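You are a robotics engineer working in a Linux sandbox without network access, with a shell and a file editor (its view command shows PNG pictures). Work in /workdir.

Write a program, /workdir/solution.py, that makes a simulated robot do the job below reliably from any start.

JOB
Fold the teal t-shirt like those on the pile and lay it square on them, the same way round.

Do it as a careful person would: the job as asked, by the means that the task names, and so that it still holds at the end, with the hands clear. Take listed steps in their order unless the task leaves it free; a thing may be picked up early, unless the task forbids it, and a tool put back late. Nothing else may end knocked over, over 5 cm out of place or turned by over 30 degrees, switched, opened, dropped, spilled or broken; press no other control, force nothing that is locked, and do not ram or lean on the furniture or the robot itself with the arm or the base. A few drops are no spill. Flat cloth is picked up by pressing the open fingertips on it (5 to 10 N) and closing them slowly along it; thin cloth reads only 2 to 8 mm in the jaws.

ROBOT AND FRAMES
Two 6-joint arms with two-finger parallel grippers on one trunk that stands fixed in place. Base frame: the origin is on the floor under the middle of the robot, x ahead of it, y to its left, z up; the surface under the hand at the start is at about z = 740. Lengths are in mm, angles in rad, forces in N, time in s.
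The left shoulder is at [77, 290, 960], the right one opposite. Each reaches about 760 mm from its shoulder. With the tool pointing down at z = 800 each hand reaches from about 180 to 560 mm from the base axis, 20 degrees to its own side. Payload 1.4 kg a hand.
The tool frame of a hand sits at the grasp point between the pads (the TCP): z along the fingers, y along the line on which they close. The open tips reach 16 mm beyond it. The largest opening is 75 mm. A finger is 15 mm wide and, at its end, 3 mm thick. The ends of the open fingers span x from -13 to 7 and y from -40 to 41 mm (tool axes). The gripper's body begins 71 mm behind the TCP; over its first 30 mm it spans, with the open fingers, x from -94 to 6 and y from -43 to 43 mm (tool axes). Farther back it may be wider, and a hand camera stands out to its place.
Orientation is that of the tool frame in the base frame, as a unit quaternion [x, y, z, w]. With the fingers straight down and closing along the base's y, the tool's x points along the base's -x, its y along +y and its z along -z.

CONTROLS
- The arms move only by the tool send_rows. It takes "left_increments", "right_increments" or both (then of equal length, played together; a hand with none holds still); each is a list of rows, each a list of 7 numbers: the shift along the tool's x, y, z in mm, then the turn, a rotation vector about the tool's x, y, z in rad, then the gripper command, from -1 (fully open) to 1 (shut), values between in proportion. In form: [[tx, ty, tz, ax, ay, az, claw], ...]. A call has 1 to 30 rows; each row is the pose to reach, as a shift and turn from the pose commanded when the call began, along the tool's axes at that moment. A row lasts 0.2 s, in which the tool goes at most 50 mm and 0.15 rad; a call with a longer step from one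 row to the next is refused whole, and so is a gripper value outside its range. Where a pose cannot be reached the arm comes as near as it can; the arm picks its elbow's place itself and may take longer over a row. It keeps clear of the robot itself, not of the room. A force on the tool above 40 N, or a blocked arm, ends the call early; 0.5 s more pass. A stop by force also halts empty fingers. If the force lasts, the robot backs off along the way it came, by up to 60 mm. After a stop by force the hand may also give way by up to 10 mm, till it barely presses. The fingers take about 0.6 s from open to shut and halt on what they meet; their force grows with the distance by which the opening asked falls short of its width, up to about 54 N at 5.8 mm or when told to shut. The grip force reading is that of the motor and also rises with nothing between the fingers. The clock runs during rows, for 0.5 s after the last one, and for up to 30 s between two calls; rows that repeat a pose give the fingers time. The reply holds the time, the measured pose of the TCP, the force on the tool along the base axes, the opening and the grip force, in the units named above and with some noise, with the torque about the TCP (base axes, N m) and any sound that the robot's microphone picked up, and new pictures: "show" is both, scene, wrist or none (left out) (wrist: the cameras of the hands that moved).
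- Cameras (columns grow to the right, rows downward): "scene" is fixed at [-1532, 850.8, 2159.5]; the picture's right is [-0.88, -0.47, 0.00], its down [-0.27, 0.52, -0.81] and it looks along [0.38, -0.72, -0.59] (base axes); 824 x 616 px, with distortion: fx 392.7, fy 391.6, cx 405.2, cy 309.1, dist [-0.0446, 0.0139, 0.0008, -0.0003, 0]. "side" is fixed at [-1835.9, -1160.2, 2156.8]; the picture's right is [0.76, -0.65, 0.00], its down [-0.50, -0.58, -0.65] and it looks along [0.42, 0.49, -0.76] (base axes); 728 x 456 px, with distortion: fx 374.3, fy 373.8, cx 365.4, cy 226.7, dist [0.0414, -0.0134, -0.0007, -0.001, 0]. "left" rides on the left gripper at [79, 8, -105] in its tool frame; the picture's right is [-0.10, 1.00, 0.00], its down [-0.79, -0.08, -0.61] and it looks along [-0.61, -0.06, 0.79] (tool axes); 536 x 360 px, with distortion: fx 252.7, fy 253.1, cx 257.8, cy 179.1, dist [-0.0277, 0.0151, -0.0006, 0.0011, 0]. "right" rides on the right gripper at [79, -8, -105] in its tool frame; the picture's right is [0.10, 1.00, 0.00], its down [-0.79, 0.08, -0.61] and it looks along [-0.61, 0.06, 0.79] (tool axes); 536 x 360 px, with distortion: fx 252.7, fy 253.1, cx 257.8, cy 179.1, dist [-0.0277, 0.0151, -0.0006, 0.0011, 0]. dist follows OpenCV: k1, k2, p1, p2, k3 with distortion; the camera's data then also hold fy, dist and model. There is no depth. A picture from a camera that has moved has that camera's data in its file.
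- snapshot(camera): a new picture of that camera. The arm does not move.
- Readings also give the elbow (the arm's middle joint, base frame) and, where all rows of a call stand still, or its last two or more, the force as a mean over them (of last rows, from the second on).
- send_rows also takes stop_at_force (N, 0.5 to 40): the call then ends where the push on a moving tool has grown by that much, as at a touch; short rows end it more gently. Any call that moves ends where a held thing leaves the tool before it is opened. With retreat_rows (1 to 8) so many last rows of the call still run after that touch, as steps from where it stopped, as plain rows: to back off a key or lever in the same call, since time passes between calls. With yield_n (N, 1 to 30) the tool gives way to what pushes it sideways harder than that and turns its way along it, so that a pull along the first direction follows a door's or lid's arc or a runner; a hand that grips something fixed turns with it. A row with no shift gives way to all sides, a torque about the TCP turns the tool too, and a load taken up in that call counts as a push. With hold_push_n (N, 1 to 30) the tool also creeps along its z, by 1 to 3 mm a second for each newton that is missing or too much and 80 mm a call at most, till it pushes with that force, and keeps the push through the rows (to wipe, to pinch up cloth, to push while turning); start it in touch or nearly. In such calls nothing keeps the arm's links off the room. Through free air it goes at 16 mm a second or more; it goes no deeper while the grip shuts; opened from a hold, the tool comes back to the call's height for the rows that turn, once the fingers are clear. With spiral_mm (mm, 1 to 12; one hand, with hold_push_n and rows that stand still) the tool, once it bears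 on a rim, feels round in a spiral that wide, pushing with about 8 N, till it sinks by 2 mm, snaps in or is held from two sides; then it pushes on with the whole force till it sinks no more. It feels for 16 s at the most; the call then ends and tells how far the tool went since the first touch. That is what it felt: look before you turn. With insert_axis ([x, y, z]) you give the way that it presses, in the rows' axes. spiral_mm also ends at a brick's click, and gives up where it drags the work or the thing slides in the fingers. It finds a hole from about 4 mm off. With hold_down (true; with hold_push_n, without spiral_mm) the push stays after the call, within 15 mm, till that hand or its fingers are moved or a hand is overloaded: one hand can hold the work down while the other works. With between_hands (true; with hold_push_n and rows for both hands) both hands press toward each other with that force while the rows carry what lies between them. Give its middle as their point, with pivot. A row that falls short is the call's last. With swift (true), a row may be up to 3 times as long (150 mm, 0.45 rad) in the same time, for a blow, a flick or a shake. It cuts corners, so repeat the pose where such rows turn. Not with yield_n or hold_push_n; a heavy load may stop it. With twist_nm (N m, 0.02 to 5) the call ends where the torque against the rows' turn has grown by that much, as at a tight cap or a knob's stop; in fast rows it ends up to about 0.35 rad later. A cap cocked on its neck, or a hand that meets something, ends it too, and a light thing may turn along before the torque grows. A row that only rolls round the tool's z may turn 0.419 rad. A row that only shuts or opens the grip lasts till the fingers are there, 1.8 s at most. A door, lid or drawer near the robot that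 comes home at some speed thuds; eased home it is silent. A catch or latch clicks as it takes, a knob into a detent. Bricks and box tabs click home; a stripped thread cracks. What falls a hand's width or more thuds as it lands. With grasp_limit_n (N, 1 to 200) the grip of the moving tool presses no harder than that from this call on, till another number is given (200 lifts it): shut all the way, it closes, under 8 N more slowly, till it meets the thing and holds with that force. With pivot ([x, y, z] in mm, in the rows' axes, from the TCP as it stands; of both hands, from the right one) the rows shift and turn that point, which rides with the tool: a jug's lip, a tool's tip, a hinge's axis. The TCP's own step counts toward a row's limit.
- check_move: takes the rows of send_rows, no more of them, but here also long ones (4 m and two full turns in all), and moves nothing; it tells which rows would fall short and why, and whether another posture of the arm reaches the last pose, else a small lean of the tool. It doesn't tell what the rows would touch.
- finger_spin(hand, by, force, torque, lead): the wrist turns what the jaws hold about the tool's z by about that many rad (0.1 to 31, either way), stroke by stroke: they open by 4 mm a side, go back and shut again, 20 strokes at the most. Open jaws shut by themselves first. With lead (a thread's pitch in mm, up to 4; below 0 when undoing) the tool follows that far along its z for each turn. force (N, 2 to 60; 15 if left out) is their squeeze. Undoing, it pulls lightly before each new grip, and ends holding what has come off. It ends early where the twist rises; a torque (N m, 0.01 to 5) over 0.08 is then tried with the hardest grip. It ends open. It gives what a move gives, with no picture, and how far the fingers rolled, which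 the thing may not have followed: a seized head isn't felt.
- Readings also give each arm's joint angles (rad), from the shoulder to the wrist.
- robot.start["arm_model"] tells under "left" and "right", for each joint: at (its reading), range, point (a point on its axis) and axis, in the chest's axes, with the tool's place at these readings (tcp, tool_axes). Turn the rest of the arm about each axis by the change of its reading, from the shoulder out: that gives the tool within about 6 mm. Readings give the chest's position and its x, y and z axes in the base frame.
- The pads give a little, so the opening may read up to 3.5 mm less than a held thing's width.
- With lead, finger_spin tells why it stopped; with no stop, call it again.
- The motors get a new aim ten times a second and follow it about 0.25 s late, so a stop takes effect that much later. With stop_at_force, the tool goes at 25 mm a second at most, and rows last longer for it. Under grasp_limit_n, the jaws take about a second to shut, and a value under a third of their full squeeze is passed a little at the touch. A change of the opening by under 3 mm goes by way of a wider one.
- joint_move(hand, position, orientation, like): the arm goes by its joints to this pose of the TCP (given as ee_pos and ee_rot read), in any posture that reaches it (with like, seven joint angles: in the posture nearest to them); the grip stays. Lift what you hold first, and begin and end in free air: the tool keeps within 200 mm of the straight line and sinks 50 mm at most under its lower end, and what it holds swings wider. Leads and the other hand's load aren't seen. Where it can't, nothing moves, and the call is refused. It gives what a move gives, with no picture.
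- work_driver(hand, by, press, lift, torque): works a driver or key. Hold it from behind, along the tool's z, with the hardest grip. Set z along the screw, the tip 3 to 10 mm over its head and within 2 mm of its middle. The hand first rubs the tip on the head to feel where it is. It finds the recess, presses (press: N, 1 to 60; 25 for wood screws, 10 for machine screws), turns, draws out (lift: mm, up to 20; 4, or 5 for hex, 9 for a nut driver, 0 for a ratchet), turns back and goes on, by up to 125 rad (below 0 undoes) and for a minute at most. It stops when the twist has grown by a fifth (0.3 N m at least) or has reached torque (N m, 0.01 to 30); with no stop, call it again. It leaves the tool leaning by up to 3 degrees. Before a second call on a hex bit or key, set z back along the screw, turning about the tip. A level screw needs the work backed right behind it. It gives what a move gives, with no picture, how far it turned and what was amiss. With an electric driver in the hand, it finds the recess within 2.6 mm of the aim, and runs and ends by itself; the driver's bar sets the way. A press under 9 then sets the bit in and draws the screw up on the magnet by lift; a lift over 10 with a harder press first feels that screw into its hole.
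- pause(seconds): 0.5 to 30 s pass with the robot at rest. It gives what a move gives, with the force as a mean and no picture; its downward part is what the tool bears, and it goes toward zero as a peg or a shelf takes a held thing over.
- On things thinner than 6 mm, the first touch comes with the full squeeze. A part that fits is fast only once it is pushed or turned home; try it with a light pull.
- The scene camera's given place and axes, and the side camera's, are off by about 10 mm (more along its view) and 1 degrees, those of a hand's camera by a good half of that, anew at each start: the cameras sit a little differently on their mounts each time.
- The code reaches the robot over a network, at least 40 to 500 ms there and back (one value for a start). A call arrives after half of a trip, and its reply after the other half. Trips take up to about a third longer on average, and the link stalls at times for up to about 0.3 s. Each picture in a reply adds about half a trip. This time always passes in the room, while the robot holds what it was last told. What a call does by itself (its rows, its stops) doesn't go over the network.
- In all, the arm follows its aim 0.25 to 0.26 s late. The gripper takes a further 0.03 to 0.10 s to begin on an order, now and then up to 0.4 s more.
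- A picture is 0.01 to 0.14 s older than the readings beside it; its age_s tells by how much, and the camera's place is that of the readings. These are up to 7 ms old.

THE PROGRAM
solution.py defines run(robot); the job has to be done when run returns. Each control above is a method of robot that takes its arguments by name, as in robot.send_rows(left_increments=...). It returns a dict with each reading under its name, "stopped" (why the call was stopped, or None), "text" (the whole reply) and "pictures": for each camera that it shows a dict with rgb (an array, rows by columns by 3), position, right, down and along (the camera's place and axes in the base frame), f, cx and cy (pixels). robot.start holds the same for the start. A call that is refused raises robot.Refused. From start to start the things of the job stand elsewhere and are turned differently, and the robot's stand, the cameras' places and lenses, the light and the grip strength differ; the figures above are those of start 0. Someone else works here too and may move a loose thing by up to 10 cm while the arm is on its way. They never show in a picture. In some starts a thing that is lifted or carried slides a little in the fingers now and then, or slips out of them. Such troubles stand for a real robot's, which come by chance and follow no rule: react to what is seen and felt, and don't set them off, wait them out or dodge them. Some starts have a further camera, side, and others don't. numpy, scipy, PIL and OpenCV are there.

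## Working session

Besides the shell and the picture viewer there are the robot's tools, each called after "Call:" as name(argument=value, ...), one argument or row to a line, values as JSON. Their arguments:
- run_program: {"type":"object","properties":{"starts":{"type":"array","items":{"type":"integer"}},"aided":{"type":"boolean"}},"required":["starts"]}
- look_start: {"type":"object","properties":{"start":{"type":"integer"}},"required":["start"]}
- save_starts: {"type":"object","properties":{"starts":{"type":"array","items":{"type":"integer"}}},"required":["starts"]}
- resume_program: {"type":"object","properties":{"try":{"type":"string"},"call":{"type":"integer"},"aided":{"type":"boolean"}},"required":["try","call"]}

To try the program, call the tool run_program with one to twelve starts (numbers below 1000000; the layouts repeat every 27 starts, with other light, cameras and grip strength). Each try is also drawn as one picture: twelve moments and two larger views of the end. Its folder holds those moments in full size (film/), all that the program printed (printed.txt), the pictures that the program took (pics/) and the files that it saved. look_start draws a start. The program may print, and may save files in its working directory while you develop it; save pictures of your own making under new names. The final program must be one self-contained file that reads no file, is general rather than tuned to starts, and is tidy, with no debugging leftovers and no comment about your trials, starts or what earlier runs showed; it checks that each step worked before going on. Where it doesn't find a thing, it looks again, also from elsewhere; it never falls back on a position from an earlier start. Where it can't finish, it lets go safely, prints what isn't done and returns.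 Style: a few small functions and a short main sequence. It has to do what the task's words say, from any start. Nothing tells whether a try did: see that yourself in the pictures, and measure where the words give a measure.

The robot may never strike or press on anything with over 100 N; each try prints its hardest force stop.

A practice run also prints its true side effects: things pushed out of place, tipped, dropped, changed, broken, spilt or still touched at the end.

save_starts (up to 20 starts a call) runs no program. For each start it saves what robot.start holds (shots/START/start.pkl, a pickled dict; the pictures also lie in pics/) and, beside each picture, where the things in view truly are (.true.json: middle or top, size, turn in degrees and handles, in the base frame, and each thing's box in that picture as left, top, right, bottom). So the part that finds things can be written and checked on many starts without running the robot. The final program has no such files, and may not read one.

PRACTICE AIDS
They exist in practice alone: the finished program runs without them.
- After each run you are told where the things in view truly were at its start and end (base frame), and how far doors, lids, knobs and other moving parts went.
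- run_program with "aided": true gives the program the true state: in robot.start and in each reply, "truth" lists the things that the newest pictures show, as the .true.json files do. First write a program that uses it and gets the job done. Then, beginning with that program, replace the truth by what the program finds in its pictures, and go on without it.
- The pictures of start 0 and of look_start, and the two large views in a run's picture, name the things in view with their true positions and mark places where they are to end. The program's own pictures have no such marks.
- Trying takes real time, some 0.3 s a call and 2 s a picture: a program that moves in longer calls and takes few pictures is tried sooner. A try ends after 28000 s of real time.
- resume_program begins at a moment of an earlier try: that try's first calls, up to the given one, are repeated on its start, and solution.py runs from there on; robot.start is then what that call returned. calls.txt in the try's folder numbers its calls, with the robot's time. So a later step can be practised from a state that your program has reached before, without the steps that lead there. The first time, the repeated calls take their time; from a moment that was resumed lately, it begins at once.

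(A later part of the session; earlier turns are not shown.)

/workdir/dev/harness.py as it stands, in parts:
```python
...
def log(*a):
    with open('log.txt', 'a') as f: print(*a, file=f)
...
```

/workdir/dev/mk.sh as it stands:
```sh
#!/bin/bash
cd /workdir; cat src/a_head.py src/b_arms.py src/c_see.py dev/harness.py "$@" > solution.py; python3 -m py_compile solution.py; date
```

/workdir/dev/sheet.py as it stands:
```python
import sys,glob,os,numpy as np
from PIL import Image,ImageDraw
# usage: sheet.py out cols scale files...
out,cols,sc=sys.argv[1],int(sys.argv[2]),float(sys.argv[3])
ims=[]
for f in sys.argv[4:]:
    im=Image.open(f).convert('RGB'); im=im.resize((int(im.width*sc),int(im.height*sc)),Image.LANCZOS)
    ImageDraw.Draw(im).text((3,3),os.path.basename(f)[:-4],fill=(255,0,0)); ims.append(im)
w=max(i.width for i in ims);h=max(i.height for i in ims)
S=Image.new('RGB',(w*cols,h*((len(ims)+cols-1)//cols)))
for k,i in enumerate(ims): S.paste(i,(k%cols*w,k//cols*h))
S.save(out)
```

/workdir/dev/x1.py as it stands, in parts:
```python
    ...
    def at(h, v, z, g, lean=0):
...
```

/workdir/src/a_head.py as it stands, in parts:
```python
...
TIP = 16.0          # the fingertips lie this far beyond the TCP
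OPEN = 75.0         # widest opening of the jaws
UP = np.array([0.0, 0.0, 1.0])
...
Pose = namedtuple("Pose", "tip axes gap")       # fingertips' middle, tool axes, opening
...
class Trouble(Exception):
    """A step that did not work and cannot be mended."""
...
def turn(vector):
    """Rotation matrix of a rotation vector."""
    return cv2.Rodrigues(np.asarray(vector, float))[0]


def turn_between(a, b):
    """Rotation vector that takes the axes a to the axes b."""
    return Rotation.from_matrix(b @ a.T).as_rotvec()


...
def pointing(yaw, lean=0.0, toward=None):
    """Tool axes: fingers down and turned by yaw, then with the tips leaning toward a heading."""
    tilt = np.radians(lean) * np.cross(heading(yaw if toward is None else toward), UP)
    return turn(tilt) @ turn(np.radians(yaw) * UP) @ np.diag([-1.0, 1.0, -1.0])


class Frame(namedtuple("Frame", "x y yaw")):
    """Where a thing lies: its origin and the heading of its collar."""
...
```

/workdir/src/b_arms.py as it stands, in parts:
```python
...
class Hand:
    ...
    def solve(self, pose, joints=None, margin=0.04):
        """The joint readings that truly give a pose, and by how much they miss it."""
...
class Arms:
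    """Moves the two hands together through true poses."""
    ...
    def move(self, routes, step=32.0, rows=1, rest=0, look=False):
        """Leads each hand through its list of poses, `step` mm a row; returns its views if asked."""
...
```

View /workdir/dev/t.png

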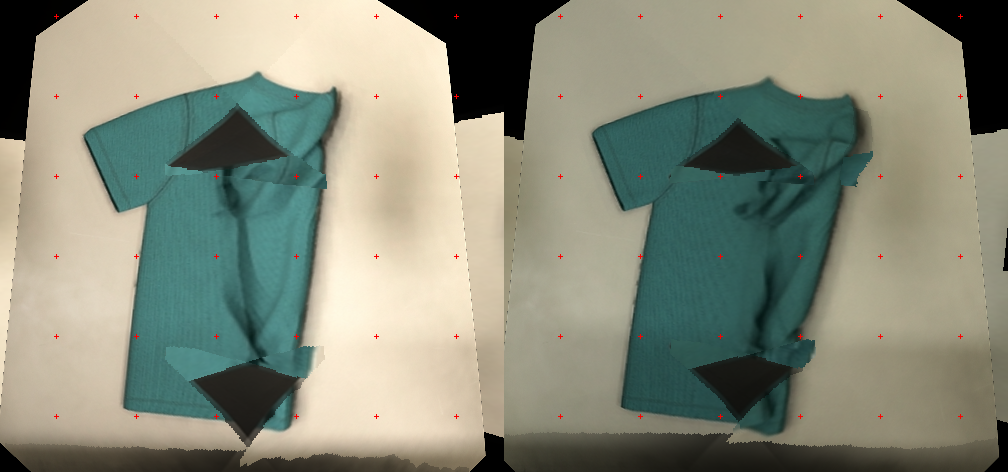

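View /workdir/start0/pics/000_scene.png

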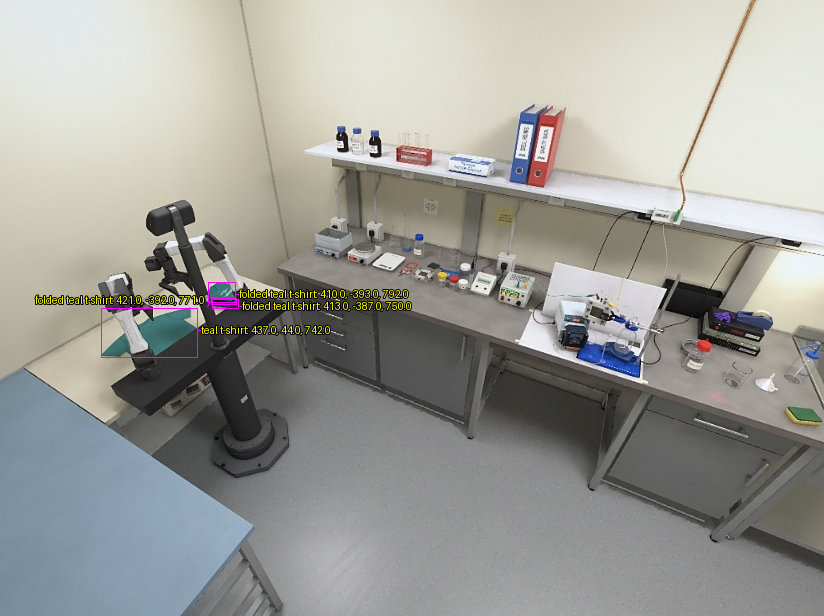

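```bash
cd /workdir; cat dev/list.py; python3 dev/list.py; python3 dev/sheet.py dev/s.png 4 0.7 runs/010_start0/v0[1-9]*.png runs/010_start0/v1*.png
```

```text
import pickle,json,glob,numpy as np
from PIL import Image,ImageDraw
ims=[]
for s in range(27):
    d=pickle.load(open(f'shots/{s}/start.pkl','rb'))
    th={}
    for f in glob.glob(f'shots/{s}/pics/*.true.json'):
        for t in json.load(open(f))['things']:
            th[(t['name'],tuple(t['centre']))]=t
    print(s,list(d['pictures']),d['left_ee_pos'],d['right_ee_pos'],d['chest position'], d['pictures']['left']['rgb'].shape, d['pictures']['left']['f'])
    for t in th.values():
        print('    ',{k:v for k,v in t.items() if k!='box'})
    im=np.hstack([d['pictures'][c]['rgb'] for c in ('right','left')])
    im=Image.fromarray(im).resize((804,270)); ImageDraw.Draw(im).text((3,3),str(s),fill=(255,0,0))
    ims.append(np.array(im))
ims.append(ims[0]*0)
for k in range(0,28,10):
    g=ims[k:k+10]
    Image.fromarray(np.vstack([np.hstack(g[i:i+2]) for i in range(0,len(g),2)])).save(f'dev/all{k}.png')
0 ['scene', 'right', 'left', 'side'] [306.3, 126.7, 950.5] [256.3, -86.2, 1017.2] [0.0, -0.0, 960.0] (360, 536, 3) 252.7
     {'name': 'teal t-shirt', 'centre': [437.0, 44.0, 742.0], 'corners': [[523.0, -219.0, 743.0], [579.0, 282.0, 743.0], [225.0, 235.0, 742.0], [189.0, -96.0, 742.0]], 'top_z': 749.0}
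     {'name': 'folded teal t-shirt', 'centre': [410.0, -393.0, 792.0], 'size': [189.0, 229.0, 21.0], 'yaw': -72.0, 'tilt': 0, 'foot_top_z': [782.0, 802.0]}
     {'name': 'folded teal t-shirt', 'centre': [421.0, -392.0, 771.0], 'size': [189.0, 229.0, 21.0], 'yaw': -71.0, 'tilt': 0, 'foot_top_z': [758.0, 783.0]}
     {'name': 'folded teal t-shirt', 'centre': [413.0, -387.0, 750.0], 'size': [189.0, 229.0, 21.0], 'yaw': -73.0, 'tilt': 0, 'foot_top_z': [738.0, 762.0]}
1 ['scene', 'right', 'left', 'side'] [295.5, 154.9, 995.0] [309.4, -119.5, 950.4] [0.1, 0.2, 960.0] (360, 536, 3) 252.7
     {'name': 'teal t-shirt', 'centre': [486.0, 44.0, 742.0], 'corners': [[259.0, -128.0, 742.0], [607.0, -205.0, 743.0], [594.0, 299.0, 743.0], [250.0, 204.0, 742.0]], 'top_z': 749.0}
     {'name': 'folded teal t-shirt', 'centre': [388.0, -379.0, 792.0], 'size': [189.0, 229.0, 21.0], 'yaw': -70.0, 'tilt': 0, 'foot_top_z': [782.0, 802.0]}
     {'name': 'folded teal t-shirt', 'centre': [399.0, -379.0, 771.0], 'size': [189.0, 229.0, 21.0], 'yaw': -69.0, 'tilt': 0, 'foot_top_z': [758.0, 783.0]}
     {'name': 'folded teal t-shirt', 'centre': [392.0, -374.0, 750.0], 'size': [189.0, 229.0, 21.0], 'yaw': -71.0, 'tilt': 0, 'foot_top_z': [738.0, 762.0]}
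2 ['scene', 'right', 'left', 'side'] [265.2, 60.1, 992.4] [333.8, -210.2, 974.6] [-0.1, -0.0, 960.1] (360, 536, 3) 252.7
     {'name': 'teal t-shirt', 'centre': [419.0, 18.0, 742.0], 'corners': [[505.0, -245.0, 743.0], [561.0, 256.0, 743.0], [208.0, 209.0, 742.0], [170.0, -121.0, 742.0]], 'top_z': 748.0}
     {'name': 'folded teal t-shirt', 'centre': [397.0, -470.0, 792.0], 'size': [189.0, 229.0, 21.0], 'yaw': -84.0, 'tilt': 0, 'foot_top_z': [782.0, 802.0]}
     {'name': 'folded teal t-shirt', 'centre': [410.0, -465.0, 771.0], 'size': [189.0, 229.0, 21.0], 'yaw': -83.0, 'tilt': 0, 'foot_top_z': [758.0, 783.0]}
     {'name': 'folded teal t-shirt', 'centre': [403.0, -463.0, 750.0], 'size': [189.0, 229.0, 21.0], 'yaw': -85.0, 'tilt': 0, 'foot_top_z': [738.0, 762.0]}
3 ['scene', 'right', 'left', 'side'] [338.8, 205.5, 973.9] [266.3, -51.8, 985.7] [0.0, 0.0, 960.0] (360, 536, 3) 252.7
     {'name': 'teal t-shirt', 'centre': [488.0, 110.0, 742.0], 'corners': [[275.0, -79.0, 742.0], [628.0, -129.0, 743.0], [576.0, 373.0, 743.0], [241.0, 252.0, 742.0]], 'top_z': 750.0}
     {'name': 'folded teal t-shirt', 'centre': [469.0, -346.0, 792.0], 'size': [189.0, 229.0, 21.0], 'yaw': -104.0, 'tilt': 0, 'foot_top_z': [782.0, 802.0]}
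     {'name': 'folded teal t-shirt', 'centre': [478.0, -356.0, 771.0], 'size': [189.0, 229.0, 21.0], 'yaw': -103.0, 'tilt': 0, 'foot_top_z': [758.0, 783.0]}
     {'name': 'folded teal t-shirt', 'centre': [473.0, -347.0, 750.0], 'size': [189.0, 229.0, 21.0], 'yaw': -105.0, 'tilt': 0, 'foot_top_z': [738.0, 762.0]}
4 ['scene', 'right', 'left', 'side'] [306.4, 127.0, 997.6] [254.6, -89.9, 1014.9] [0.1, 0.1, 960.1] (360, 536, 3) 252.7
     {'name': 'teal t-shirt', 'centre': [428.0, 34.0, 742.0], 'corners': [[528.0, -224.0, 743.0], [558.0, 280.0, 743.0], [207.0, 214.0, 742.0], [187.0, -118.0, 742.0]], 'top_z': 748.0}
     {'name': 'folded teal t-shirt', 'centre': [352.0, -377.0, 792.0], 'size': [189.0, 229.0, 21.0], 'yaw': -86.0, 'tilt': 0, 'foot_top_z': [782.0, 802.0]}
     {'name': 'folded teal t-shirt', 'centre': [365.0, -374.0, 771.0], 'size': [189.0, 229.0, 21.0], 'yaw': -85.0, 'tilt': 0, 'foot_top_z': [758.0, 783.0]}
     {'name': 'folded teal t-shirt', 'centre': [359.0, -371.0, 750.0], 'size': [189.0, 229.0, 21.0], 'yaw': -88.0, 'tilt': 0, 'foot_top_z': [738.0, 762.0]}
5 ['scene', 'right', 'left', 'side'] [301.9, 144.0, 1005.0] [254.7, -90.8, 996.2] [-0.1, 0.1, 959.8] (360, 536, 3) 252.7
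     {'name': 'teal t-shirt', 'centre': [447.0, 59.0, 742.0], 'corners': [[214.0, -105.0, 742.0], [559.0, -195.0, 743.0], [565.0, 310.0, 743.0], [217.0, 228.0, 742.0]], 'top_z': 748.0}
     {'name': 'folded teal t-shirt', 'centre': [376.0, -410.0, 792.0], 'size': [189.0, 229.0, 21.0], 'yaw': -116.0, 'tilt': 0, 'foot_top_z': [782.0, 802.0]}
     {'name': 'folded teal t-shirt', 'centre': [383.0, -413.0, 771.0], 'size': [189.0, 229.0, 21.0], 'yaw': -115.0, 'tilt': 0, 'foot_top_z': [758.0, 783.0]}
     {'name': 'folded teal t-shirt', 'centre': [379.0, -404.0, 750.0], 'size': [189.0, 229.0, 21.0], 'yaw': -117.0, 'tilt': 0, 'foot_top_z': [738.0, 762.0]}
6 ['scene', 'right', 'left', 'side'] [338.4, 205.7, 950.1] [313.5, -110.4, 970.8] [-0.0, -0.0, 960.1] (360, 536, 3) 252.7
     {'name': 'teal t-shirt', 'centre': [412.0, 61.0, 742.0], 'corners': [[190.0, -118.0, 742.0], [540.0, -185.0, 743.0], [513.0, 319.0, 743.0], [172.0, 215.0, 742.0]], 'top_z': 748.0}
     {'name': 'folded teal t-shirt', 'centre': [343.0, -413.0, 792.0], 'size': [189.0, 229.0, 21.0], 'yaw': -111.0, 'tilt': 0, 'foot_top_z': [782.0, 802.0]}
     {'name': 'folded teal t-shirt', 'centre': [351.0, -418.0, 771.0], 'size': [189.0, 229.0, 21.0], 'yaw': -110.0, 'tilt': 0, 'foot_top_z': [758.0, 783.0]}
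     {'name': 'folded teal t-shirt', 'centre': [347.0, -409.0, 750.0], 'size': [189.0, 229.0, 21.0], 'yaw': -112.0, 'tilt': 0, 'foot_top_z': [738.0, 762.0]}
7 ['scene', 'right', 'left', 'side'] [305.0, 136.0, 1009.6] [305.2, -140.4, 1017.9] [0.1, 0.0, 960.2] (360, 536, 3) 252.7
     {'name': 'teal t-shirt', 'centre': [455.0, 62.0, 742.0], 'corners': [[232.0, -115.0, 742.0], [582.0, -185.0, 743.0], [558.0, 320.0, 743.0], [216.0, 218.0, 742.0]], 'top_z': 749.0}
     {'name': 'folded teal t-shirt', 'centre': [353.0, -419.0, 792.0], 'size': [189.0, 229.0, 21.0], 'yaw': -72.0, 'tilt': 0, 'foot_top_z': [782.0, 802.0]}
     {'name': 'folded teal t-shirt', 'centre': [364.0, -417.0, 771.0], 'size': [189.0, 229.0, 21.0], 'yaw': -71.0, 'tilt': 0, 'foot_top_z': [758.0, 783.0]}
     {'name': 'folded teal t-shirt', 'centre': [357.0, -412.0, 750.0], 'size': [189.0, 229.0, 21.0], 'yaw': -74.0, 'tilt': 0, 'foot_top_z': [738.0, 762.0]}
8 ['scene', 'right', 'left', 'side'] [311.1, 120.0, 950.8] [311.4, -114.2, 950.7] [-0.1, -0.1, 960.0] (360, 536, 3) 252.7
     {'name': 'teal t-shirt', 'centre': [424.0, 31.0, 742.0], 'corners': [[200.0, -145.0, 742.0], [549.0, -216.0, 743.0], [528.0, 288.0, 743.0], [186.0, 188.0, 742.0]], 'top_z': 748.0}
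     {'name': 'folded teal t-shirt', 'centre': [325.0, -420.0, 792.0], 'size': [189.0, 229.0, 21.0], 'yaw': -100.0, 'tilt': 0, 'foot_top_z': [782.0, 802.0]}
     {'name': 'folded teal t-shirt', 'centre': [334.0, -430.0, 771.0], 'size': [189.0, 229.0, 21.0], 'yaw': -99.0, 'tilt': 0, 'foot_top_z': [758.0, 783.0]}
     {'name': 'folded teal t-shirt', 'centre': [329.0, -423.0, 750.0], 'size': [189.0, 229.0, 21.0], 'yaw': -102.0, 'tilt': 0, 'foot_top_z': [738.0, 762.0]}
9 ['scene', 'right', 'left', 'side'] [374.8, 247.2, 949.8] [267.2, -47.5, 950.4] [0.2, -0.2, 960.1] (360, 536, 3) 252.7
     {'name': 'teal t-shirt', 'centre': [481.0, 97.0, 742.0], 'corners': [[588.0, -159.0, 743.0], [603.0, 346.0, 743.0], [255.0, 270.0, 742.0], [245.0, -63.0, 742.0]], 'top_z': 749.0}
     {'name': 'folded teal t-shirt', 'centre': [460.0, -330.0, 792.0], 'size': [189.0, 229.0, 21.0], 'yaw': -86.0, 'tilt': 0, 'foot_top_z': [782.0, 802.0]}
     {'name': 'folded teal t-shirt', 'centre': [473.0, -328.0, 771.0], 'size': [189.0, 229.0, 21.0], 'yaw': -85.0, 'tilt': 0, 'foot_top_z': [758.0, 783.0]}
     {'name': 'folded teal t-shirt', 'centre': [466.0, -325.0, 750.0], 'size': [189.0, 229.0, 21.0], 'yaw': -88.0, 'tilt': 0, 'foot_top_z': [738.0, 762.0]}
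10 ['scene', 'right', 'left', 'side'] [341.1, 198.4, 950.4] [266.5, -61.1, 971.0] [0.0, -0.0, 960.0] (360, 536, 3) 252.7
     {'name': 'teal t-shirt', 'centre': [437.0, 91.0, 742.0], 'corners': [[209.0, -80.0, 742.0], [557.0, -159.0, 743.0], [547.0, 346.0, 743.0], [202.0, 253.0, 742.0]], 'top_z': 748.0}
     {'name': 'folded teal t-shirt', 'centre': [339.0, -372.0, 792.0], 'size': [189.0, 229.0, 21.0], 'yaw': -114.0, 'tilt': 0, 'foot_top_z': [782.0, 802.0]}
     {'name': 'folded teal t-shirt', 'centre': [346.0, -375.0, 771.0], 'size': [189.0, 229.0, 21.0], 'yaw': -113.0, 'tilt': 0, 'foot_top_z': [758.0, 783.0]}
     {'name': 'folded teal t-shirt', 'centre': [342.0, -366.0, 750.0], 'size': [189.0, 229.0, 21.0], 'yaw': -116.0, 'tilt': 0, 'foot_top_z': [738.0, 762.0]}
11 ['scene', 'right', 'left', 'side'] [307.5, 123.2, 951.1] [308.9, -121.7, 1003.1] [0.1, -0.1, 960.0] (360, 536, 3) 252.7
     {'name': 'teal t-shirt', 'centre': [430.0, 78.0, 742.0], 'corners': [[535.0, -179.0, 743.0], [555.0, 325.0, 743.0], [206.0, 253.0, 742.0], [192.0, -79.0, 742.0]], 'top_z': 748.0}
     {'name': 'folded teal t-shirt', 'centre': [371.0, -405.0, 792.0], 'size': [189.0, 229.0, 21.0], 'yaw': -89.0, 'tilt': 0, 'foot_top_z': [782.0, 802.0]}
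     {'name': 'folded teal t-shirt', 'centre': [384.0, -404.0, 771.0], 'size': [189.0, 229.0, 21.0], 'yaw': -88.0, 'tilt': 0, 'foot_top_z': [758.0, 783.0]}
     {'name': 'folded teal t-shirt', 'centre': [376.0, -401.0, 750.0], 'size': [189.0, 229.0, 21.0], 'yaw': -90.0, 'tilt': 0, 'foot_top_z': [738.0, 762.0]}
12 ['scene', 'right', 'left', 'side'] [350.8, 181.8, 950.5] [260.1, -74.2, 992.4] [-0.0, 0.1, 960.0] (360, 536, 3) 252.7
     {'name': 'teal t-shirt', 'centre': [443.0, 75.0, 742.0], 'corners': [[276.0, -157.0, 742.0], [630.0, -128.0, 743.0], [472.0, 351.0, 743.0], [170.0, 159.0, 742.0]], 'top_z': 749.0}
     {'name': 'folded teal t-shirt', 'centre': [417.0, -407.0, 792.0], 'size': [189.0, 229.0, 21.0], 'yaw': -85.0, 'tilt': 0, 'foot_top_z': [782.0, 802.0]}
     {'name': 'folded teal t-shirt', 'centre': [430.0, -403.0, 771.0], 'size': [189.0, 229.0, 21.0], 'yaw': -83.0, 'tilt': 0, 'foot_top_z': [758.0, 783.0]}
     {'name': 'folded teal t-shirt', 'centre': [423.0, -400.0, 750.0], 'size': [189.0, 229.0, 21.0], 'yaw': -86.0, 'tilt': 0, 'foot_top_z': [738.0, 762.0]}
13 ['scene', 'right', 'left', 'side'] [342.0, 200.0, 949.4] [260.8, -71.4, 1015.1] [-0.0, -0.1, 960.2] (360, 536, 3) 252.7
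     {'name': 'teal t-shirt', 'centre': [424.0, 61.0, 742.0], 'corners': [[222.0, -141.0, 742.0], [578.0, -169.0, 743.0], [497.0, 329.0, 743.0], [169.0, 188.0, 742.0]], 'top_z': 749.0}
     {'name': 'folded teal t-shirt', 'centre': [365.0, -415.0, 792.0], 'size': [189.0, 229.0, 21.0], 'yaw': -122.0, 'tilt': 0, 'foot_top_z': [782.0, 802.0]}
     {'name': 'folded teal t-shirt', 'centre': [370.0, -418.0, 771.0], 'size': [189.0, 229.0, 21.0], 'yaw': -121.0, 'tilt': 0, 'foot_top_z': [758.0, 783.0]}
     {'name': 'folded teal t-shirt', 'centre': [367.0, -410.0, 750.0], 'size': [189.0, 229.0, 21.0], 'yaw': -124.0, 'tilt': 0, 'foot_top_z': [738.0, 762.0]}
14 ['scene', 'right', 'left', 'side'] [348.8, 188.1, 951.2] [353.7, -174.2, 950.5] [-0.1, 0.0, 960.0] (360, 536, 3) 252.7
     {'name': 'teal t-shirt', 'centre': [426.0, 61.0, 742.0], 'corners': [[525.0, -197.0, 743.0], [556.0, 306.0, 743.0], [205.0, 242.0, 742.0], [185.0, -91.0, 742.0]], 'top_z': 748.0}
     {'name': 'folded teal t-shirt', 'centre': [383.0, -398.0, 792.0], 'size': [189.0, 229.0, 21.0], 'yaw': -92.0, 'tilt': 0, 'foot_top_z': [782.0, 802.0]}
     {'name': 'folded teal t-shirt', 'centre': [394.0, -401.0, 771.0], 'size': [189.0, 229.0, 21.0], 'yaw': -91.0, 'tilt': 0, 'foot_top_z': [758.0, 783.0]}
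     {'name': 'folded teal t-shirt', 'centre': [387.0, -397.0, 750.0], 'size': [189.0, 229.0, 21.0], 'yaw': -94.0, 'tilt': 0, 'foot_top_z': [738.0, 762.0]}
15 ['scene', 'right', 'left', 'side'] [307.4, 134.2, 950.3] [355.5, -169.5, 950.5] [-0.0, -0.1, 959.9] (360, 536, 3) 252.7
     {'name': 'teal t-shirt', 'centre': [441.0, 37.0, 742.0], 'corners': [[537.0, -223.0, 743.0], [574.0, 281.0, 743.0], [222.0, 220.0, 742.0], [198.0, -112.0, 742.0]], 'top_z': 748.0}
     {'name': 'folded teal t-shirt', 'centre': [309.0, -431.0, 792.0], 'size': [189.0, 229.0, 21.0], 'yaw': -82.0, 'tilt': 0, 'foot_top_z': [782.0, 802.0]}
     {'name': 'folded teal t-shirt', 'centre': [321.0, -426.0, 771.0], 'size': [189.0, 229.0, 21.0], 'yaw': -81.0, 'tilt': 0, 'foot_top_z': [758.0, 783.0]}
     {'name': 'folded teal t-shirt', 'centre': [315.0, -422.0, 750.0], 'size': [189.0, 229.0, 21.0], 'yaw': -83.0, 'tilt': 0, 'foot_top_z': [738.0, 762.0]}
16 ['scene', 'right', 'left', 'side'] [322.5, 228.8, 1003.6] [267.9, -60.4, 1001.2] [-0.0, -0.1, 960.2] (360, 536, 3) 252.7
     {'name': 'teal t-shirt', 'centre': [496.0, 123.0, 742.0], 'corners': [[268.0, -49.0, 742.0], [617.0, -127.0, 743.0], [605.0, 378.0, 743.0], [261.0, 284.0, 742.0]], 'top_z': 748.0}
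     {'name': 'folded teal t-shirt', 'centre': [393.0, -320.0, 792.0], 'size': [189.0, 229.0, 21.0], 'yaw': -102.0, 'tilt': 0, 'foot_top_z': [782.0, 802.0]}
     {'name': 'folded teal t-shirt', 'centre': [402.0, -331.0, 771.0], 'size': [189.0, 229.0, 21.0], 'yaw': -101.0, 'tilt': 0, 'foot_top_z': [758.0, 783.0]}
     {'name': 'folded teal t-shirt', 'centre': [397.0, -322.0, 750.0], 'size': [189.0, 229.0, 21.0], 'yaw': -104.0, 'tilt': 0, 'foot_top_z': [738.0, 762.0]}
17 ['scene', 'right', 'left', 'side'] [342.4, 196.2, 950.3] [308.5, -121.2, 950.6] [-0.2, 0.1, 959.9] (360, 536, 3) 252.7
     {'name': 'teal t-shirt', 'centre': [451.0, 56.0, 742.0], 'corners': [[228.0, -122.0, 742.0], [578.0, -190.0, 743.0], [553.0, 314.0, 743.0], [212.0, 211.0, 742.0]], 'top_z': 748.0}
     {'name': 'folded teal t-shirt', 'centre': [381.0, -382.0, 792.0], 'size': [189.0, 229.0, 21.0], 'yaw': -66.0, 'tilt': 0, 'foot_top_z': [782.0, 802.0]}
     {'name': 'folded teal t-shirt', 'centre': [391.0, -384.0, 771.0], 'size': [189.0, 229.0, 21.0], 'yaw': -65.0, 'tilt': 0, 'foot_top_z': [758.0, 783.0]}
     {'name': 'folded teal t-shirt', 'centre': [384.0, -380.0, 750.0], 'size': [189.0, 229.0, 21.0], 'yaw': -67.0, 'tilt': 0, 'foot_top_z': [738.0, 762.0]}
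18 ['scene', 'right', 'left', 'side'] [357.3, 164.5, 950.0] [305.6, -128.6, 950.3] [-0.0, 0.0, 960.0] (360, 536, 3) 252.7
     {'name': 'teal t-shirt', 'centre': [406.0, 39.0, 742.0], 'corners': [[177.0, -132.0, 742.0], [525.0, -211.0, 743.0], [516.0, 293.0, 743.0], [172.0, 201.0, 742.0]], 'top_z': 748.0}
     {'name': 'folded teal t-shirt', 'centre': [326.0, -399.0, 792.0], 'size': [189.0, 229.0, 21.0], 'yaw': -102.0, 'tilt': 0, 'foot_top_z': [782.0, 802.0]}
     {'name': 'folded teal t-shirt', 'centre': [335.0, -410.0, 771.0], 'size': [189.0, 229.0, 21.0], 'yaw': -101.0, 'tilt': 0, 'foot_top_z': [758.0, 783.0]}
     {'name': 'folded teal t-shirt', 'centre': [330.0, -401.0, 750.0], 'size': [189.0, 229.0, 21.0], 'yaw': -103.0, 'tilt': 0, 'foot_top_z': [738.0, 762.0]}
19 ['scene', 'right', 'left', 'side'] [315.4, 236.0, 996.2] [314.9, -104.4, 983.2] [0.2, -0.1, 960.1] (360, 536, 3) 252.7
     {'name': 'teal t-shirt', 'centre': [438.0, 126.0, 742.0], 'corners': [[271.0, -106.0, 742.0], [627.0, -77.0, 743.0], [467.0, 402.0, 743.0], [165.0, 210.0, 742.0]], 'top_z': 748.0}
     {'name': 'folded teal t-shirt', 'centre': [294.0, -314.0, 792.0], 'size': [189.0, 229.0, 21.0], 'yaw': -103.0, 'tilt': 0, 'foot_top_z': [782.0, 802.0]}
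     {'name': 'folded teal t-shirt', 'centre': [303.0, -325.0, 771.0], 'size': [189.0, 229.0, 21.0], 'yaw': -102.0, 'tilt': 0, 'foot_top_z': [758.0, 783.0]}
     {'name': 'folded teal t-shirt', 'centre': [298.0, -316.0, 750.0], 'size': [189.0, 229.0, 21.0], 'yaw': -104.0, 'tilt': 0, 'foot_top_z': [738.0, 762.0]}
20 ['scene', 'right', 'left', 'side'] [308.1, 123.2, 950.5] [300.5, -142.9, 999.6] [-0.1, -0.0, 960.2] (360, 536, 3) 252.7
     {'name': 'teal t-shirt', 'centre': [485.0, 80.0, 742.0], 'corners': [[525.0, -194.0, 743.0], [666.0, 290.0, 743.0], [309.0, 305.0, 742.0], [216.0, -15.0, 742.0]], 'top_z': 748.0}
     {'name': 'folded teal t-shirt', 'centre': [453.0, -431.0, 792.0], 'size': [189.0, 229.0, 21.0], 'yaw': -68.0, 'tilt': 0, 'foot_top_z': [782.0, 802.0]}
     {'name': 'folded teal t-shirt', 'centre': [463.0, -432.0, 771.0], 'size': [189.0, 229.0, 21.0], 'yaw': -67.0, 'tilt': 0, 'foot_top_z': [758.0, 783.0]}
     {'name': 'folded teal t-shirt', 'centre': [456.0, -428.0, 750.0], 'size': [189.0, 229.0, 21.0], 'yaw': -69.0, 'tilt': 0, 'foot_top_z': [738.0, 762.0]}
21 ['scene', 'right', 'left', 'side'] [308.6, 121.4, 950.5] [339.4, -199.4, 971.8] [0.1, 0.0, 960.1] (360, 536, 3) 252.7
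     {'name': 'teal t-shirt', 'centre': [464.0, -8.0, 742.0], 'corners': [[253.0, -200.0, 742.0], [607.0, -246.0, 743.0], [549.0, 255.0, 743.0], [215.0, 130.0, 742.0]], 'top_z': 748.0}
     {'name': 'folded teal t-shirt', 'centre': [451.0, -473.0, 792.0], 'size': [189.0, 229.0, 21.0], 'yaw': -107.0, 'tilt': 0, 'foot_top_z': [782.0, 802.0]}
     {'name': 'folded teal t-shirt', 'centre': [459.0, -481.0, 771.0], 'size': [189.0, 229.0, 21.0], 'yaw': -106.0, 'tilt': 0, 'foot_top_z': [758.0, 783.0]}
     {'name': 'folded teal t-shirt', 'centre': [454.0, -472.0, 750.0], 'size': [189.0, 229.0, 21.0], 'yaw': -109.0, 'tilt': 0, 'foot_top_z': [738.0, 762.0]}
22 ['scene', 'right', 'left', 'side'] [296.2, 158.1, 1004.7] [356.5, -164.1, 951.2] [0.2, -0.1, 959.9] (360, 536, 3) 252.7
     {'name': 'teal t-shirt', 'centre': [433.0, 41.0, 742.0], 'corners': [[537.0, -216.0, 743.0], [559.0, 288.0, 743.0], [209.0, 217.0, 742.0], [195.0, -116.0, 742.0]], 'top_z': 748.0}
     {'name': 'folded teal t-shirt', 'centre': [420.0, -397.0, 792.0], 'size': [189.0, 229.0, 21.0], 'yaw': -63.0, 'tilt': 0, 'foot_top_z': [782.0, 802.0]}
     {'name': 'folded teal t-shirt', 'centre': [429.0, -398.0, 771.0], 'size': [189.0, 229.0, 21.0], 'yaw': -62.0, 'tilt': 0, 'foot_top_z': [758.0, 783.0]}
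     {'name': 'folded teal t-shirt', 'centre': [422.0, -396.0, 750.0], 'size': [189.0, 229.0, 21.0], 'yaw': -64.0, 'tilt': 0, 'foot_top_z': [738.0, 762.0]}
23 ['scene', 'right', 'left', 'side'] [323.2, 231.9, 1002.4] [265.7, -47.2, 992.2] [0.0, -0.2, 960.2] (360, 536, 3) 252.7
     {'name': 'teal t-shirt', 'centre': [437.0, 130.0, 742.0], 'corners': [[244.0, -80.0, 742.0], [600.0, -94.0, 743.0], [499.0, 400.0, 743.0], [177.0, 247.0, 742.0]], 'top_z': 748.0}
     {'name': 'folded teal t-shirt', 'centre': [281.0, -313.0, 792.0], 'size': [189.0, 229.0, 21.0], 'yaw': -93.0, 'tilt': 0, 'foot_top_z': [782.0, 802.0]}
     {'name': 'folded teal t-shirt', 'centre': [292.0, -317.0, 771.0], 'size': [189.0, 229.0, 21.0], 'yaw': -92.0, 'tilt': 0, 'foot_top_z': [758.0, 783.0]}
     {'name': 'folded teal t-shirt', 'centre': [286.0, -313.0, 750.0], 'size': [189.0, 229.0, 21.0], 'yaw': -95.0, 'tilt': 0, 'foot_top_z': [738.0, 762.0]}
24 ['scene', 'right', 'left', 'side'] [279.2, 187.1, 1017.8] [269.7, -42.9, 950.1] [0.0, -0.0, 959.9] (360, 536, 3) 252.7
     {'name': 'teal t-shirt', 'centre': [497.0, 159.0, 742.0], 'corners': [[577.0, -106.0, 743.0], [644.0, 394.0, 743.0], [290.0, 355.0, 742.0], [246.0, 25.0, 742.0]], 'top_z': 749.0}
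     {'name': 'folded teal t-shirt', 'centre': [452.0, -328.0, 792.0], 'size': [189.0, 229.0, 21.0], 'yaw': -66.0, 'tilt': 0, 'foot_top_z': [782.0, 802.0]}
     {'name': 'folded teal t-shirt', 'centre': [462.0, -330.0, 771.0], 'size': [189.0, 229.0, 21.0], 'yaw': -65.0, 'tilt': 0, 'foot_top_z': [758.0, 783.0]}
     {'name': 'folded teal t-shirt', 'centre': [455.0, -326.0, 750.0], 'size': [189.0, 229.0, 21.0], 'yaw': -67.0, 'tilt': 0, 'foot_top_z': [738.0, 762.0]}
25 ['scene', 'right', 'left', 'side'] [306.4, 131.6, 983.5] [316.8, -99.6, 976.4] [0.1, 0.1, 960.0] (360, 536, 3) 252.7
     {'name': 'teal t-shirt', 'centre': [443.0, 22.0, 742.0], 'corners': [[212.0, -146.0, 742.0], [559.0, -230.0, 743.0], [557.0, 275.0, 743.0], [211.0, 187.0, 742.0]], 'top_z': 748.0}
     {'name': 'folded teal t-shirt', 'centre': [356.0, -409.0, 792.0], 'size': [189.0, 229.0, 21.0], 'yaw': -95.0, 'tilt': 0, 'foot_top_z': [782.0, 802.0]}
     {'name': 'folded teal t-shirt', 'centre': [366.0, -415.0, 771.0], 'size': [189.0, 229.0, 21.0], 'yaw': -94.0, 'tilt': 0, 'foot_top_z': [758.0, 783.0]}
     {'name': 'folded teal t-shirt', 'centre': [360.0, -412.0, 750.0], 'size': [189.0, 229.0, 21.0], 'yaw': -97.0, 'tilt': 0, 'foot_top_z': [738.0, 762.0]}
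26 ['scene', 'right', 'left', 'side'] [317.3, 236.7, 949.5] [270.2, -33.0, 949.9] [-0.1, -0.1, 960.0] (360, 536, 3) 252.7
     {'name': 'teal t-shirt', 'centre': [492.0, 160.0, 742.0], 'corners': [[536.0, -114.0, 743.0], [669.0, 373.0, 743.0], [313.0, 382.0, 742.0], [225.0, 61.0, 742.0]], 'top_z': 748.0}
     {'name': 'folded teal t-shirt', 'centre': [382.0, -325.0, 792.0], 'size': [189.0, 229.0, 21.0], 'yaw': -91.0, 'tilt': 0, 'foot_top_z': [782.0, 802.0]}
     {'name': 'folded teal t-shirt', 'centre': [393.0, -327.0, 771.0], 'size': [189.0, 229.0, 21.0], 'yaw': -90.0, 'tilt': 0, 'foot_top_z': [758.0, 783.0]}
     {'name': 'folded teal t-shirt', 'centre': [386.0, -324.0, 750.0], 'size': [189.0, 229.0, 21.0], 'yaw': -93.0, 'tilt': 0, 'foot_top_z': [738.0, 762.0]}
```

View /workdir/dev/s.png

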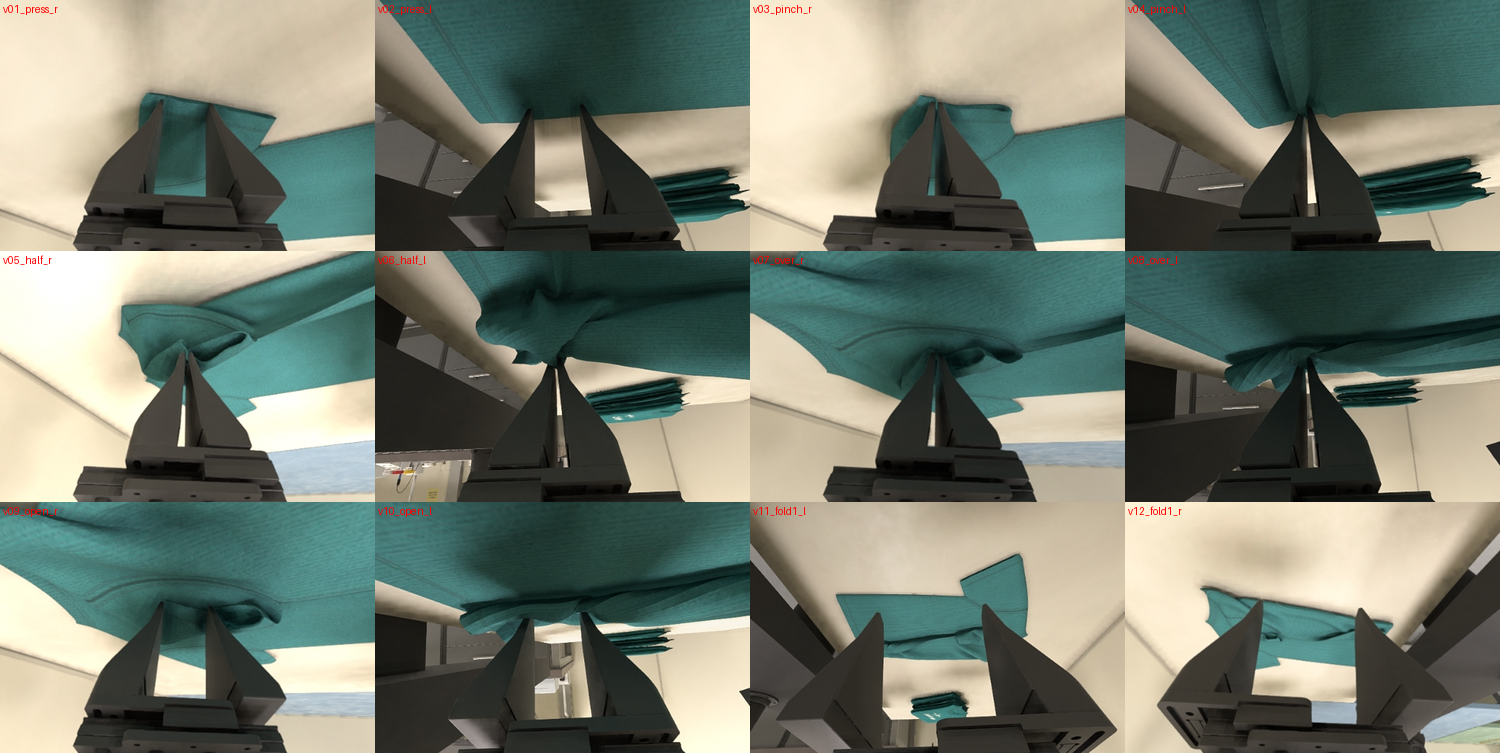

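```bash
cd /workdir; cat > dev/m3.py <<'EOF'
import re
def check(arms, paths):
    rows = {}
    for hand, path in paths.items():
        tcp, axes = hand.sent
        rows[hand.side + "_increments"] = [[*(axes.T @ (p.tip - TIP * p.axes[:, 2] - tcp)).tolist(), *(axes.T @ turn_between(axes, p.axes)).tolist(), float(1 - 2 * p.gap / OPEN)] for p in path]
    return arms.robot.check_move(**rows)['text']
def run(robot):
    arms = Arms(robot); L, R = arms.hands
    arms.move({L: [Pose(np.array([330, 150, 860.]), pointing(0), 35)], R: [Pose(np.array([400, -170, 860.]), pointing(0), 35)]})
    for rp, rl in (((520, -170), 5), ((520, -240), 5), ((480, -170), 5), ((350, -480), 5)):
        arms.move({R: [Pose(np.array([*rp, 850. if rp[1] < -300 else 775.]), pointing(0, rl), 35)]})
        for yaw, lean, toward in ((0, 0, 0), (0, -10, 0), (0, -20, 0), (0, 10, 0), (-20, 0, 0), (-20, -10, -20), (-20, 10, -20), (-40, 0, 0), (-40, 15, -40), (-90, 0, 0), (-90, 20, -90), (-90, -20, -90), (0, 15, -90), (0, -15, -90)):
            res = []
            for x in (200, 220, 240, 260, 290):
                ax = pointing(yaw, lean, toward); ys = np.arange(30, -230, -10.)
                t = check(arms, {L: [Pose(np.array([330, 30, 790.]), ax, 35), Pose(np.array([300, 30, 745.]), ax, 35)] + [Pose(np.array([x, y, 742.]), ax, 35) for y in ys]})
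                m = re.search(r'row (\d+): ([^;)]*)', t)
                res.append(f"{ys[max(0, int(m.group(1)) - 3)]:5.0f} {m.group(2)[-14:]:14s}" if m else 'ok'.ljust(20))
            log(rp, (yaw, lean, toward), *res)
    log(t)
EOF
dev/mk.sh dev/m3.py
```

```text
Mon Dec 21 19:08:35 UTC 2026
```

Call:
run_program(
  starts=[0],
)

```text
start 0: the program ran to its end; ended at 34 s after 285 calls; force stops 0; side effects: none; picture: runs/011_start0/film.png
truly, at the start (base frame, mm): teal t-shirt middle [437.0, 44.0, 742.0]; folded teal t-shirt middle [410.0, -393.0, 792.0], turned -72.0 degrees; folded teal t-shirt middle [421.0, -392.0, 771.0], turned -71.0 degrees; folded teal t-shirt middle [413.0, -387.0, 750.0], turned -73.0 degrees
truly, at the end (base frame, mm): teal t-shirt middle [437.0, 44.0, 742.0]; folded teal t-shirt middle [403.0, -422.0, 792.0], turned -71.0 degrees; folded teal t-shirt middle [420.0, -394.0, 771.0], turned -71.0 degrees; folded teal t-shirt middle [413.0, -388.0, 750.0], turned -73.0 degrees
```

```bash
cd /workdir; cat runs/011_start0/log.txt
```

```text
(520, -170) (0, 0, 0)  -190  the other arm  -180  the other arm  -180  the other arm  -180 m this posture  -170 m this posture
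(520, -170) (0, -10, 0)  -190 m this posture  -180 m this posture  -170 m this posture  -110  the other arm   -90  the other arm
(520, -170) (0, -20, 0)  -170 t the shoulder  -160 t the shoulder  -110  the other arm   -90  the other arm   -90  the other arm
(520, -170) (0, 10, 0)    30 e robot's body    30 e robot's body    30 e robot's body    30 e robot's body  -190  the other arm
(520, -170) (-20, 0, 0)  -170  the other arm  -170  the other arm  -170  the other arm  -170 m this posture  -150 m this posture
(520, -170) (-20, -10, -20)  -160 m this posture  -160 t the shoulder  -150 t the shoulder  -130 m this posture   -70  the other arm
(520, -170) (-20, 10, -20)    30 e robot's body    30 e robot's body    30 e robot's body    30 e robot's body  -190  the other arm
(520, -170) (-40, 0, 0)  -160  the other arm  -150  the other arm  -150  the other arm  -160 m this posture  -140 m this posture
(520, -170) (-40, 15, -40)    30 e robot's body    30 e robot's body    30 e robot's body    30 e robot's body  -200  the other arm
(520, -170) (-90, 0, 0)    30 e robot's body  -150  the other arm  -140  the other arm  -140  the other arm  -140  the other arm
(520, -170) (-90, 20, -90)    30 e robot's body  -220  the other arm ok                   ok                    -220  the other arm
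(520, -170) (-90, -20, -90)    30 e robot's body   -90 t the shoulder   -80 t the shoulder   -70 t the shoulder   -60 t the shoulder
(520, -170) (0, 15, -90)    30 e robot's body    30 e robot's body    30 e robot's body ok                   ok                  
(520, -170) (0, -15, -90)    30 e robot's body    30 e robot's body    30 e robot's body  -120 t the shoulder   -70  the other arm
(520, -240) (0, 0, 0)  -210 m this posture  -200 m this posture  -190 m this posture  -180 m this posture  -170 m this posture
(520, -240) (0, -10, 0)  -190 m this posture  -180 m this posture  -170 m this posture  -160 m this posture  -140 t the shoulder
(520, -240) (0, -20, 0)  -170 t the shoulder  -160 t the shoulder  -150 t the shoulder  -130 t the shoulder  -110 t the shoulder
(520, -240) (0, 10, 0)    30 e robot's body    30 e robot's body    30 e robot's body    30 e robot's body  -190 m this posture
(520, -240) (-20, 0, 0)  -200 m this posture  -190 m this posture  -180 m this posture  -170 m this posture  -150 m this posture
(520, -240) (-20, -10, -20)  -160 m this posture  -160 t the shoulder  -150 t the shoulder  -130 m this posture  -110 t the shoulder
(520, -240) (-20, 10, -20)    30 e robot's body    30 e robot's body    30 e robot's body    30 e robot's body  -190 m this posture
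(520, -240) (-40, 0, 0)  -190 m this posture  -180 m this posture  -170 m this posture  -160 m this posture  -140 m this posture
(520, -240) (-40, 15, -40)    30 e robot's body    30 e robot's body    30 e robot's body    30 e robot's body  -210 m this posture
(520, -240) (-90, 0, 0)    30 e robot's body  -170 m this posture  -170 m this posture  -160 m this posture  -150 m this posture
(520, -240) (-90, 20, -90)    30 e robot's body ok                   ok                   ok                   ok                  
(520, -240) (-90, -20, -90)    30 e robot's body   -90 t the shoulder   -80 t the shoulder   -70 t the shoulder   -60 t the shoulder
(520, -240) (0, 15, -90)    30 e robot's body    30 e robot's body    30 e robot's body ok                   ok                  
(520, -240) (0, -15, -90)    30 e robot's body    30 e robot's body    30 e robot's body  -120 t the shoulder  -100 t the shoulder
(480, -170) (0, 0, 0)  -210 m this posture  -200 m this posture  -190 m this posture  -100  the other arm   -80  the other arm
(480, -170) (0, -10, 0)  -190 m this posture  -100  the other arm   -90  the other arm   -80  the other arm   -80  the other arm
(480, -170) (0, -20, 0)  -100  the other arm   -80  the other arm   -80  the other arm   -90  the other arm   -80  the other arm
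(480, -170) (0, 10, 0)    30 e robot's body    30 e robot's body    30 e robot's body    30 e robot's body  -190 m this posture
(480, -170) (-20, 0, 0)  -200 m this posture  -190 m this posture  -180 m this posture   -90  the other arm   -70  the other arm
(480, -170) (-20, -10, -20)  -160 m this posture  -160 t the shoulder   -70  the other arm   -60  the other arm   -50  the other arm
(480, -170) (-20, 10, -20)    30 e robot's body    30 e robot's body    30 e robot's body    30 e robot's body  -190 m this posture
(480, -170) (-40, 0, 0)  -190 m this posture  -180 m this posture  -170 m this posture  -160 m this posture   -60  the other arm
(480, -170) (-40, 15, -40)    30 e robot's body    30 e robot's body    30 e robot's body    30 e robot's body  -210 m this posture
(480, -170) (-90, 0, 0)    30 e robot's body  -170 m this posture  -170 m this posture  -160 m this posture  -150 m this posture
(480, -170) (-90, 20, -90)    30 e robot's body ok                   ok                   ok                   ok                  
(480, -170) (-90, -20, -90)    30 e robot's body   -90 t the shoulder   -80 t the shoulder   -70 t the shoulder   -60 t the shoulder
(480, -170) (0, 15, -90)    30 e robot's body    30 e robot's body    30 e robot's body ok                    -130  the other arm
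(480, -170) (0, -15, -90)    30 e robot's body    30 e robot's body    30 e robot's body   -50  the other arm   -30  the other arm
(350, -480) (0, 0, 0)  -210 m this posture  -200 m this posture  -190 m this posture  -180 m this posture  -170 m this posture
(350, -480) (0, -10, 0)  -190 m this posture  -180 m this posture  -170 m this posture  -160 m this posture  -140 t the shoulder
(350, -480) (0, -20, 0)  -170 t the shoulder  -160 t the shoulder  -150 t the shoulder  -130 t the shoulder  -110 t the shoulder
(350, -480) (0, 10, 0)    30 e robot's body    30 e robot's body    30 e robot's body    30 e robot's body  -190 m this posture
(350, -480) (-20, 0, 0)  -200 m this posture  -190 m this posture  -180 m this posture  -170 m this posture  -150 m this posture
(350, -480) (-20, -10, -20)  -160 m this posture  -160 t the shoulder  -150 t the shoulder  -130 m this posture  -110 t the shoulder
(350, -480) (-20, 10, -20)    30 e robot's body    30 e robot's body    30 e robot's body    30 e robot's body  -190 m this posture
(350, -480) (-40, 0, 0)  -190 m this posture  -180 m this posture  -170 m this posture  -160 m this posture  -140 m this posture
(350, -480) (-40, 15, -40)    30 e robot's body    30 e robot's body    30 e robot's body    30 e robot's body  -210 m this posture
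(350, -480) (-90, 0, 0)    30 e robot's body  -170 m this posture  -170 m this posture  -160 m this posture  -150 m this posture
(350, -480) (-90, 20, -90)    30 e robot's body ok                   ok                   ok                   ok                  
(350, -480) (-90, -20, -90)    30 e robot's body   -90 t the shoulder   -80 t the shoulder   -70 t the shoulder   -60 t the shoulder
(350, -480) (0, 15, -90)    30 e robot's body    30 e robot's body    30 e robot's body ok                   ok                  
(350, -480) (0, -15, -90)    30 e robot's body    30 e robot's body    30 e robot's body  -120 t the shoulder  -100 t the shoulder
left hand would fall short: row 16, 17, 18, 19, 20, 21, 22, 23, 24, 25, 26, 27, 28 (row 16: joint 4 at its end (1 is at the shoulder); short by 7.0 mm and 0.0 rad; no clear posture reaches the last pose from here)
```

```bash
cd /workdir; cat > dev/x2.py <<'EOF'
import re
def check(arms, paths):
    rows = {}
    for hand, path in paths.items():
        tcp, axes = hand.sent
        rows[hand.side + "_increments"] = [[*(axes.T @ (p.tip - TIP * p.axes[:, 2] - tcp)).tolist(), *(axes.T @ turn_between(axes, p.axes)).tolist(), float(1 - 2 * p.gap / OPEN)] for p in path]
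    t = arms.robot.check_move(**rows)['text']
    m = re.findall(r'(\w+) hand would fall short: row ([\d, ]+)\(row \d+: ([^;)]*)', t)
    return ' '.join(f"{a[0]}:{b.split(',')[0].strip()}-{b.split(',')[-1].strip()}:{c[-9:]}" for a, b, c in m) or 'ok'
def tilted(yaw, ahead=0.0, leftward=0.0):
    """tips lean ahead / leftward of the heading yaw by these degrees"""
    return pointing(yaw, np.hypot(ahead, leftward), yaw + np.degrees(np.arctan2(leftward, ahead)))
def within_reach(hand, tip, axes, gap):
    way = (tip - hand.points[0]) * [1, 1, 0]
    hinge = np.cross(way / np.linalg.norm(way), UP)
    for lean in np.radians(np.arange(0, 61, 4)):
        pose = Pose(np.array(tip, float), turn(lean * hinge) @ axes, gap)
        if hand.solve(pose, hand.zero)[1] < 1: return pose
    raise Trouble('out of reach')
EOF
cat > dev/m3.py <<'EOF'
def run(robot):
    arms = Arms(robot); L, R = arms.hands
    arms.move({L: [Pose(np.array([300, 60, 800.]), pointing(0), 35)], R: [Pose(np.array([500, -210, 850.]), pointing(0), 35)]})
    for hx, y0 in ((200, 10), (225, 10), (200, 50), (200, -30)):
      sh = Frame(hx, y0, 0)
      for back in (0, -10, -20):
        res = []
        for side in (0, 15, 30, 45):
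            P = {L: [], R: []}
            for a in np.radians([0, 0, 20, 40, 60, 80, 100, 120, 140, 160, 180]):
                P[L].append(within_reach(L, sh.at(25, -(92 + 45 * np.cos(a)), 3 + 45 * np.sin(a) + 4 * a), tilted(0, back, -side * a / np.pi), 30))
                P[R].append(within_reach(R, sh.at(325, -(92 + 115 * np.cos(a)), 3 + 95 * np.sin(a) + 4 * a), tilted(0), 30))
            P[L][0] = P[L][0]._replace(tip=P[L][0].tip + [20, 60, 20])
            res.append(check(arms, P).ljust(38))
        log(hx, y0, back, *res)
    # half fold
    arms.move({L: [Pose(np.array([350, 150, 850.]), pointing(-90, 20), 35)], R: [Pose(np.array([350, -150, 850.]), pointing(90, 20), 35)]})
    for hx in (185, 200, 215, 230):
      sh = Frame(hx, 10, 0)
      for v in (55, 70):
        for yaw in (90, 65):
          res = []
          for lean in (10, 20, 30, 40):
            P = {h: [within_reach(h, sh.at(225 - 190 * np.cos(a), h.sign * v, 5 + 130 * np.sin(a) + 8 * a), pointing(-h.sign * yaw, lean), 30) for a in np.radians([0, 10, 20, 40, 60, 80, 100, 120, 140, 160, 180])] for h in (L, R)}
            res.append(check(arms, P).ljust(38))
          log('half', hx, v, yaw, *res)
EOF
dev/mk.sh dev/x2.py dev/m3.py
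```

```text
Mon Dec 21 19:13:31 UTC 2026
```

Call:
run_program(
  starts=[0],
)

```text
start 0: the program ran to its end; ended at 99 s after 114 calls; force stops 0; side effects: none; picture: runs/012_start0/film.png
truly, at the start (base frame, mm): teal t-shirt middle [437.0, 44.0, 742.0]; folded teal t-shirt middle [410.0, -393.0, 792.0], turned -72.0 degrees; folded teal t-shirt middle [421.0, -392.0, 771.0], turned -71.0 degrees; folded teal t-shirt middle [413.0, -387.0, 750.0], turned -73.0 degrees
truly, at the end (base frame, mm): teal t-shirt middle [437.0, 44.0, 742.0]; folded teal t-shirt middle [410.0, -393.0, 792.0], turned -72.0 degrees; folded teal t-shirt middle [421.0, -392.0, 771.0], turned -71.0 degrees; folded teal t-shirt middle [413.0, -387.0, 750.0], turned -73.0 degrees
```

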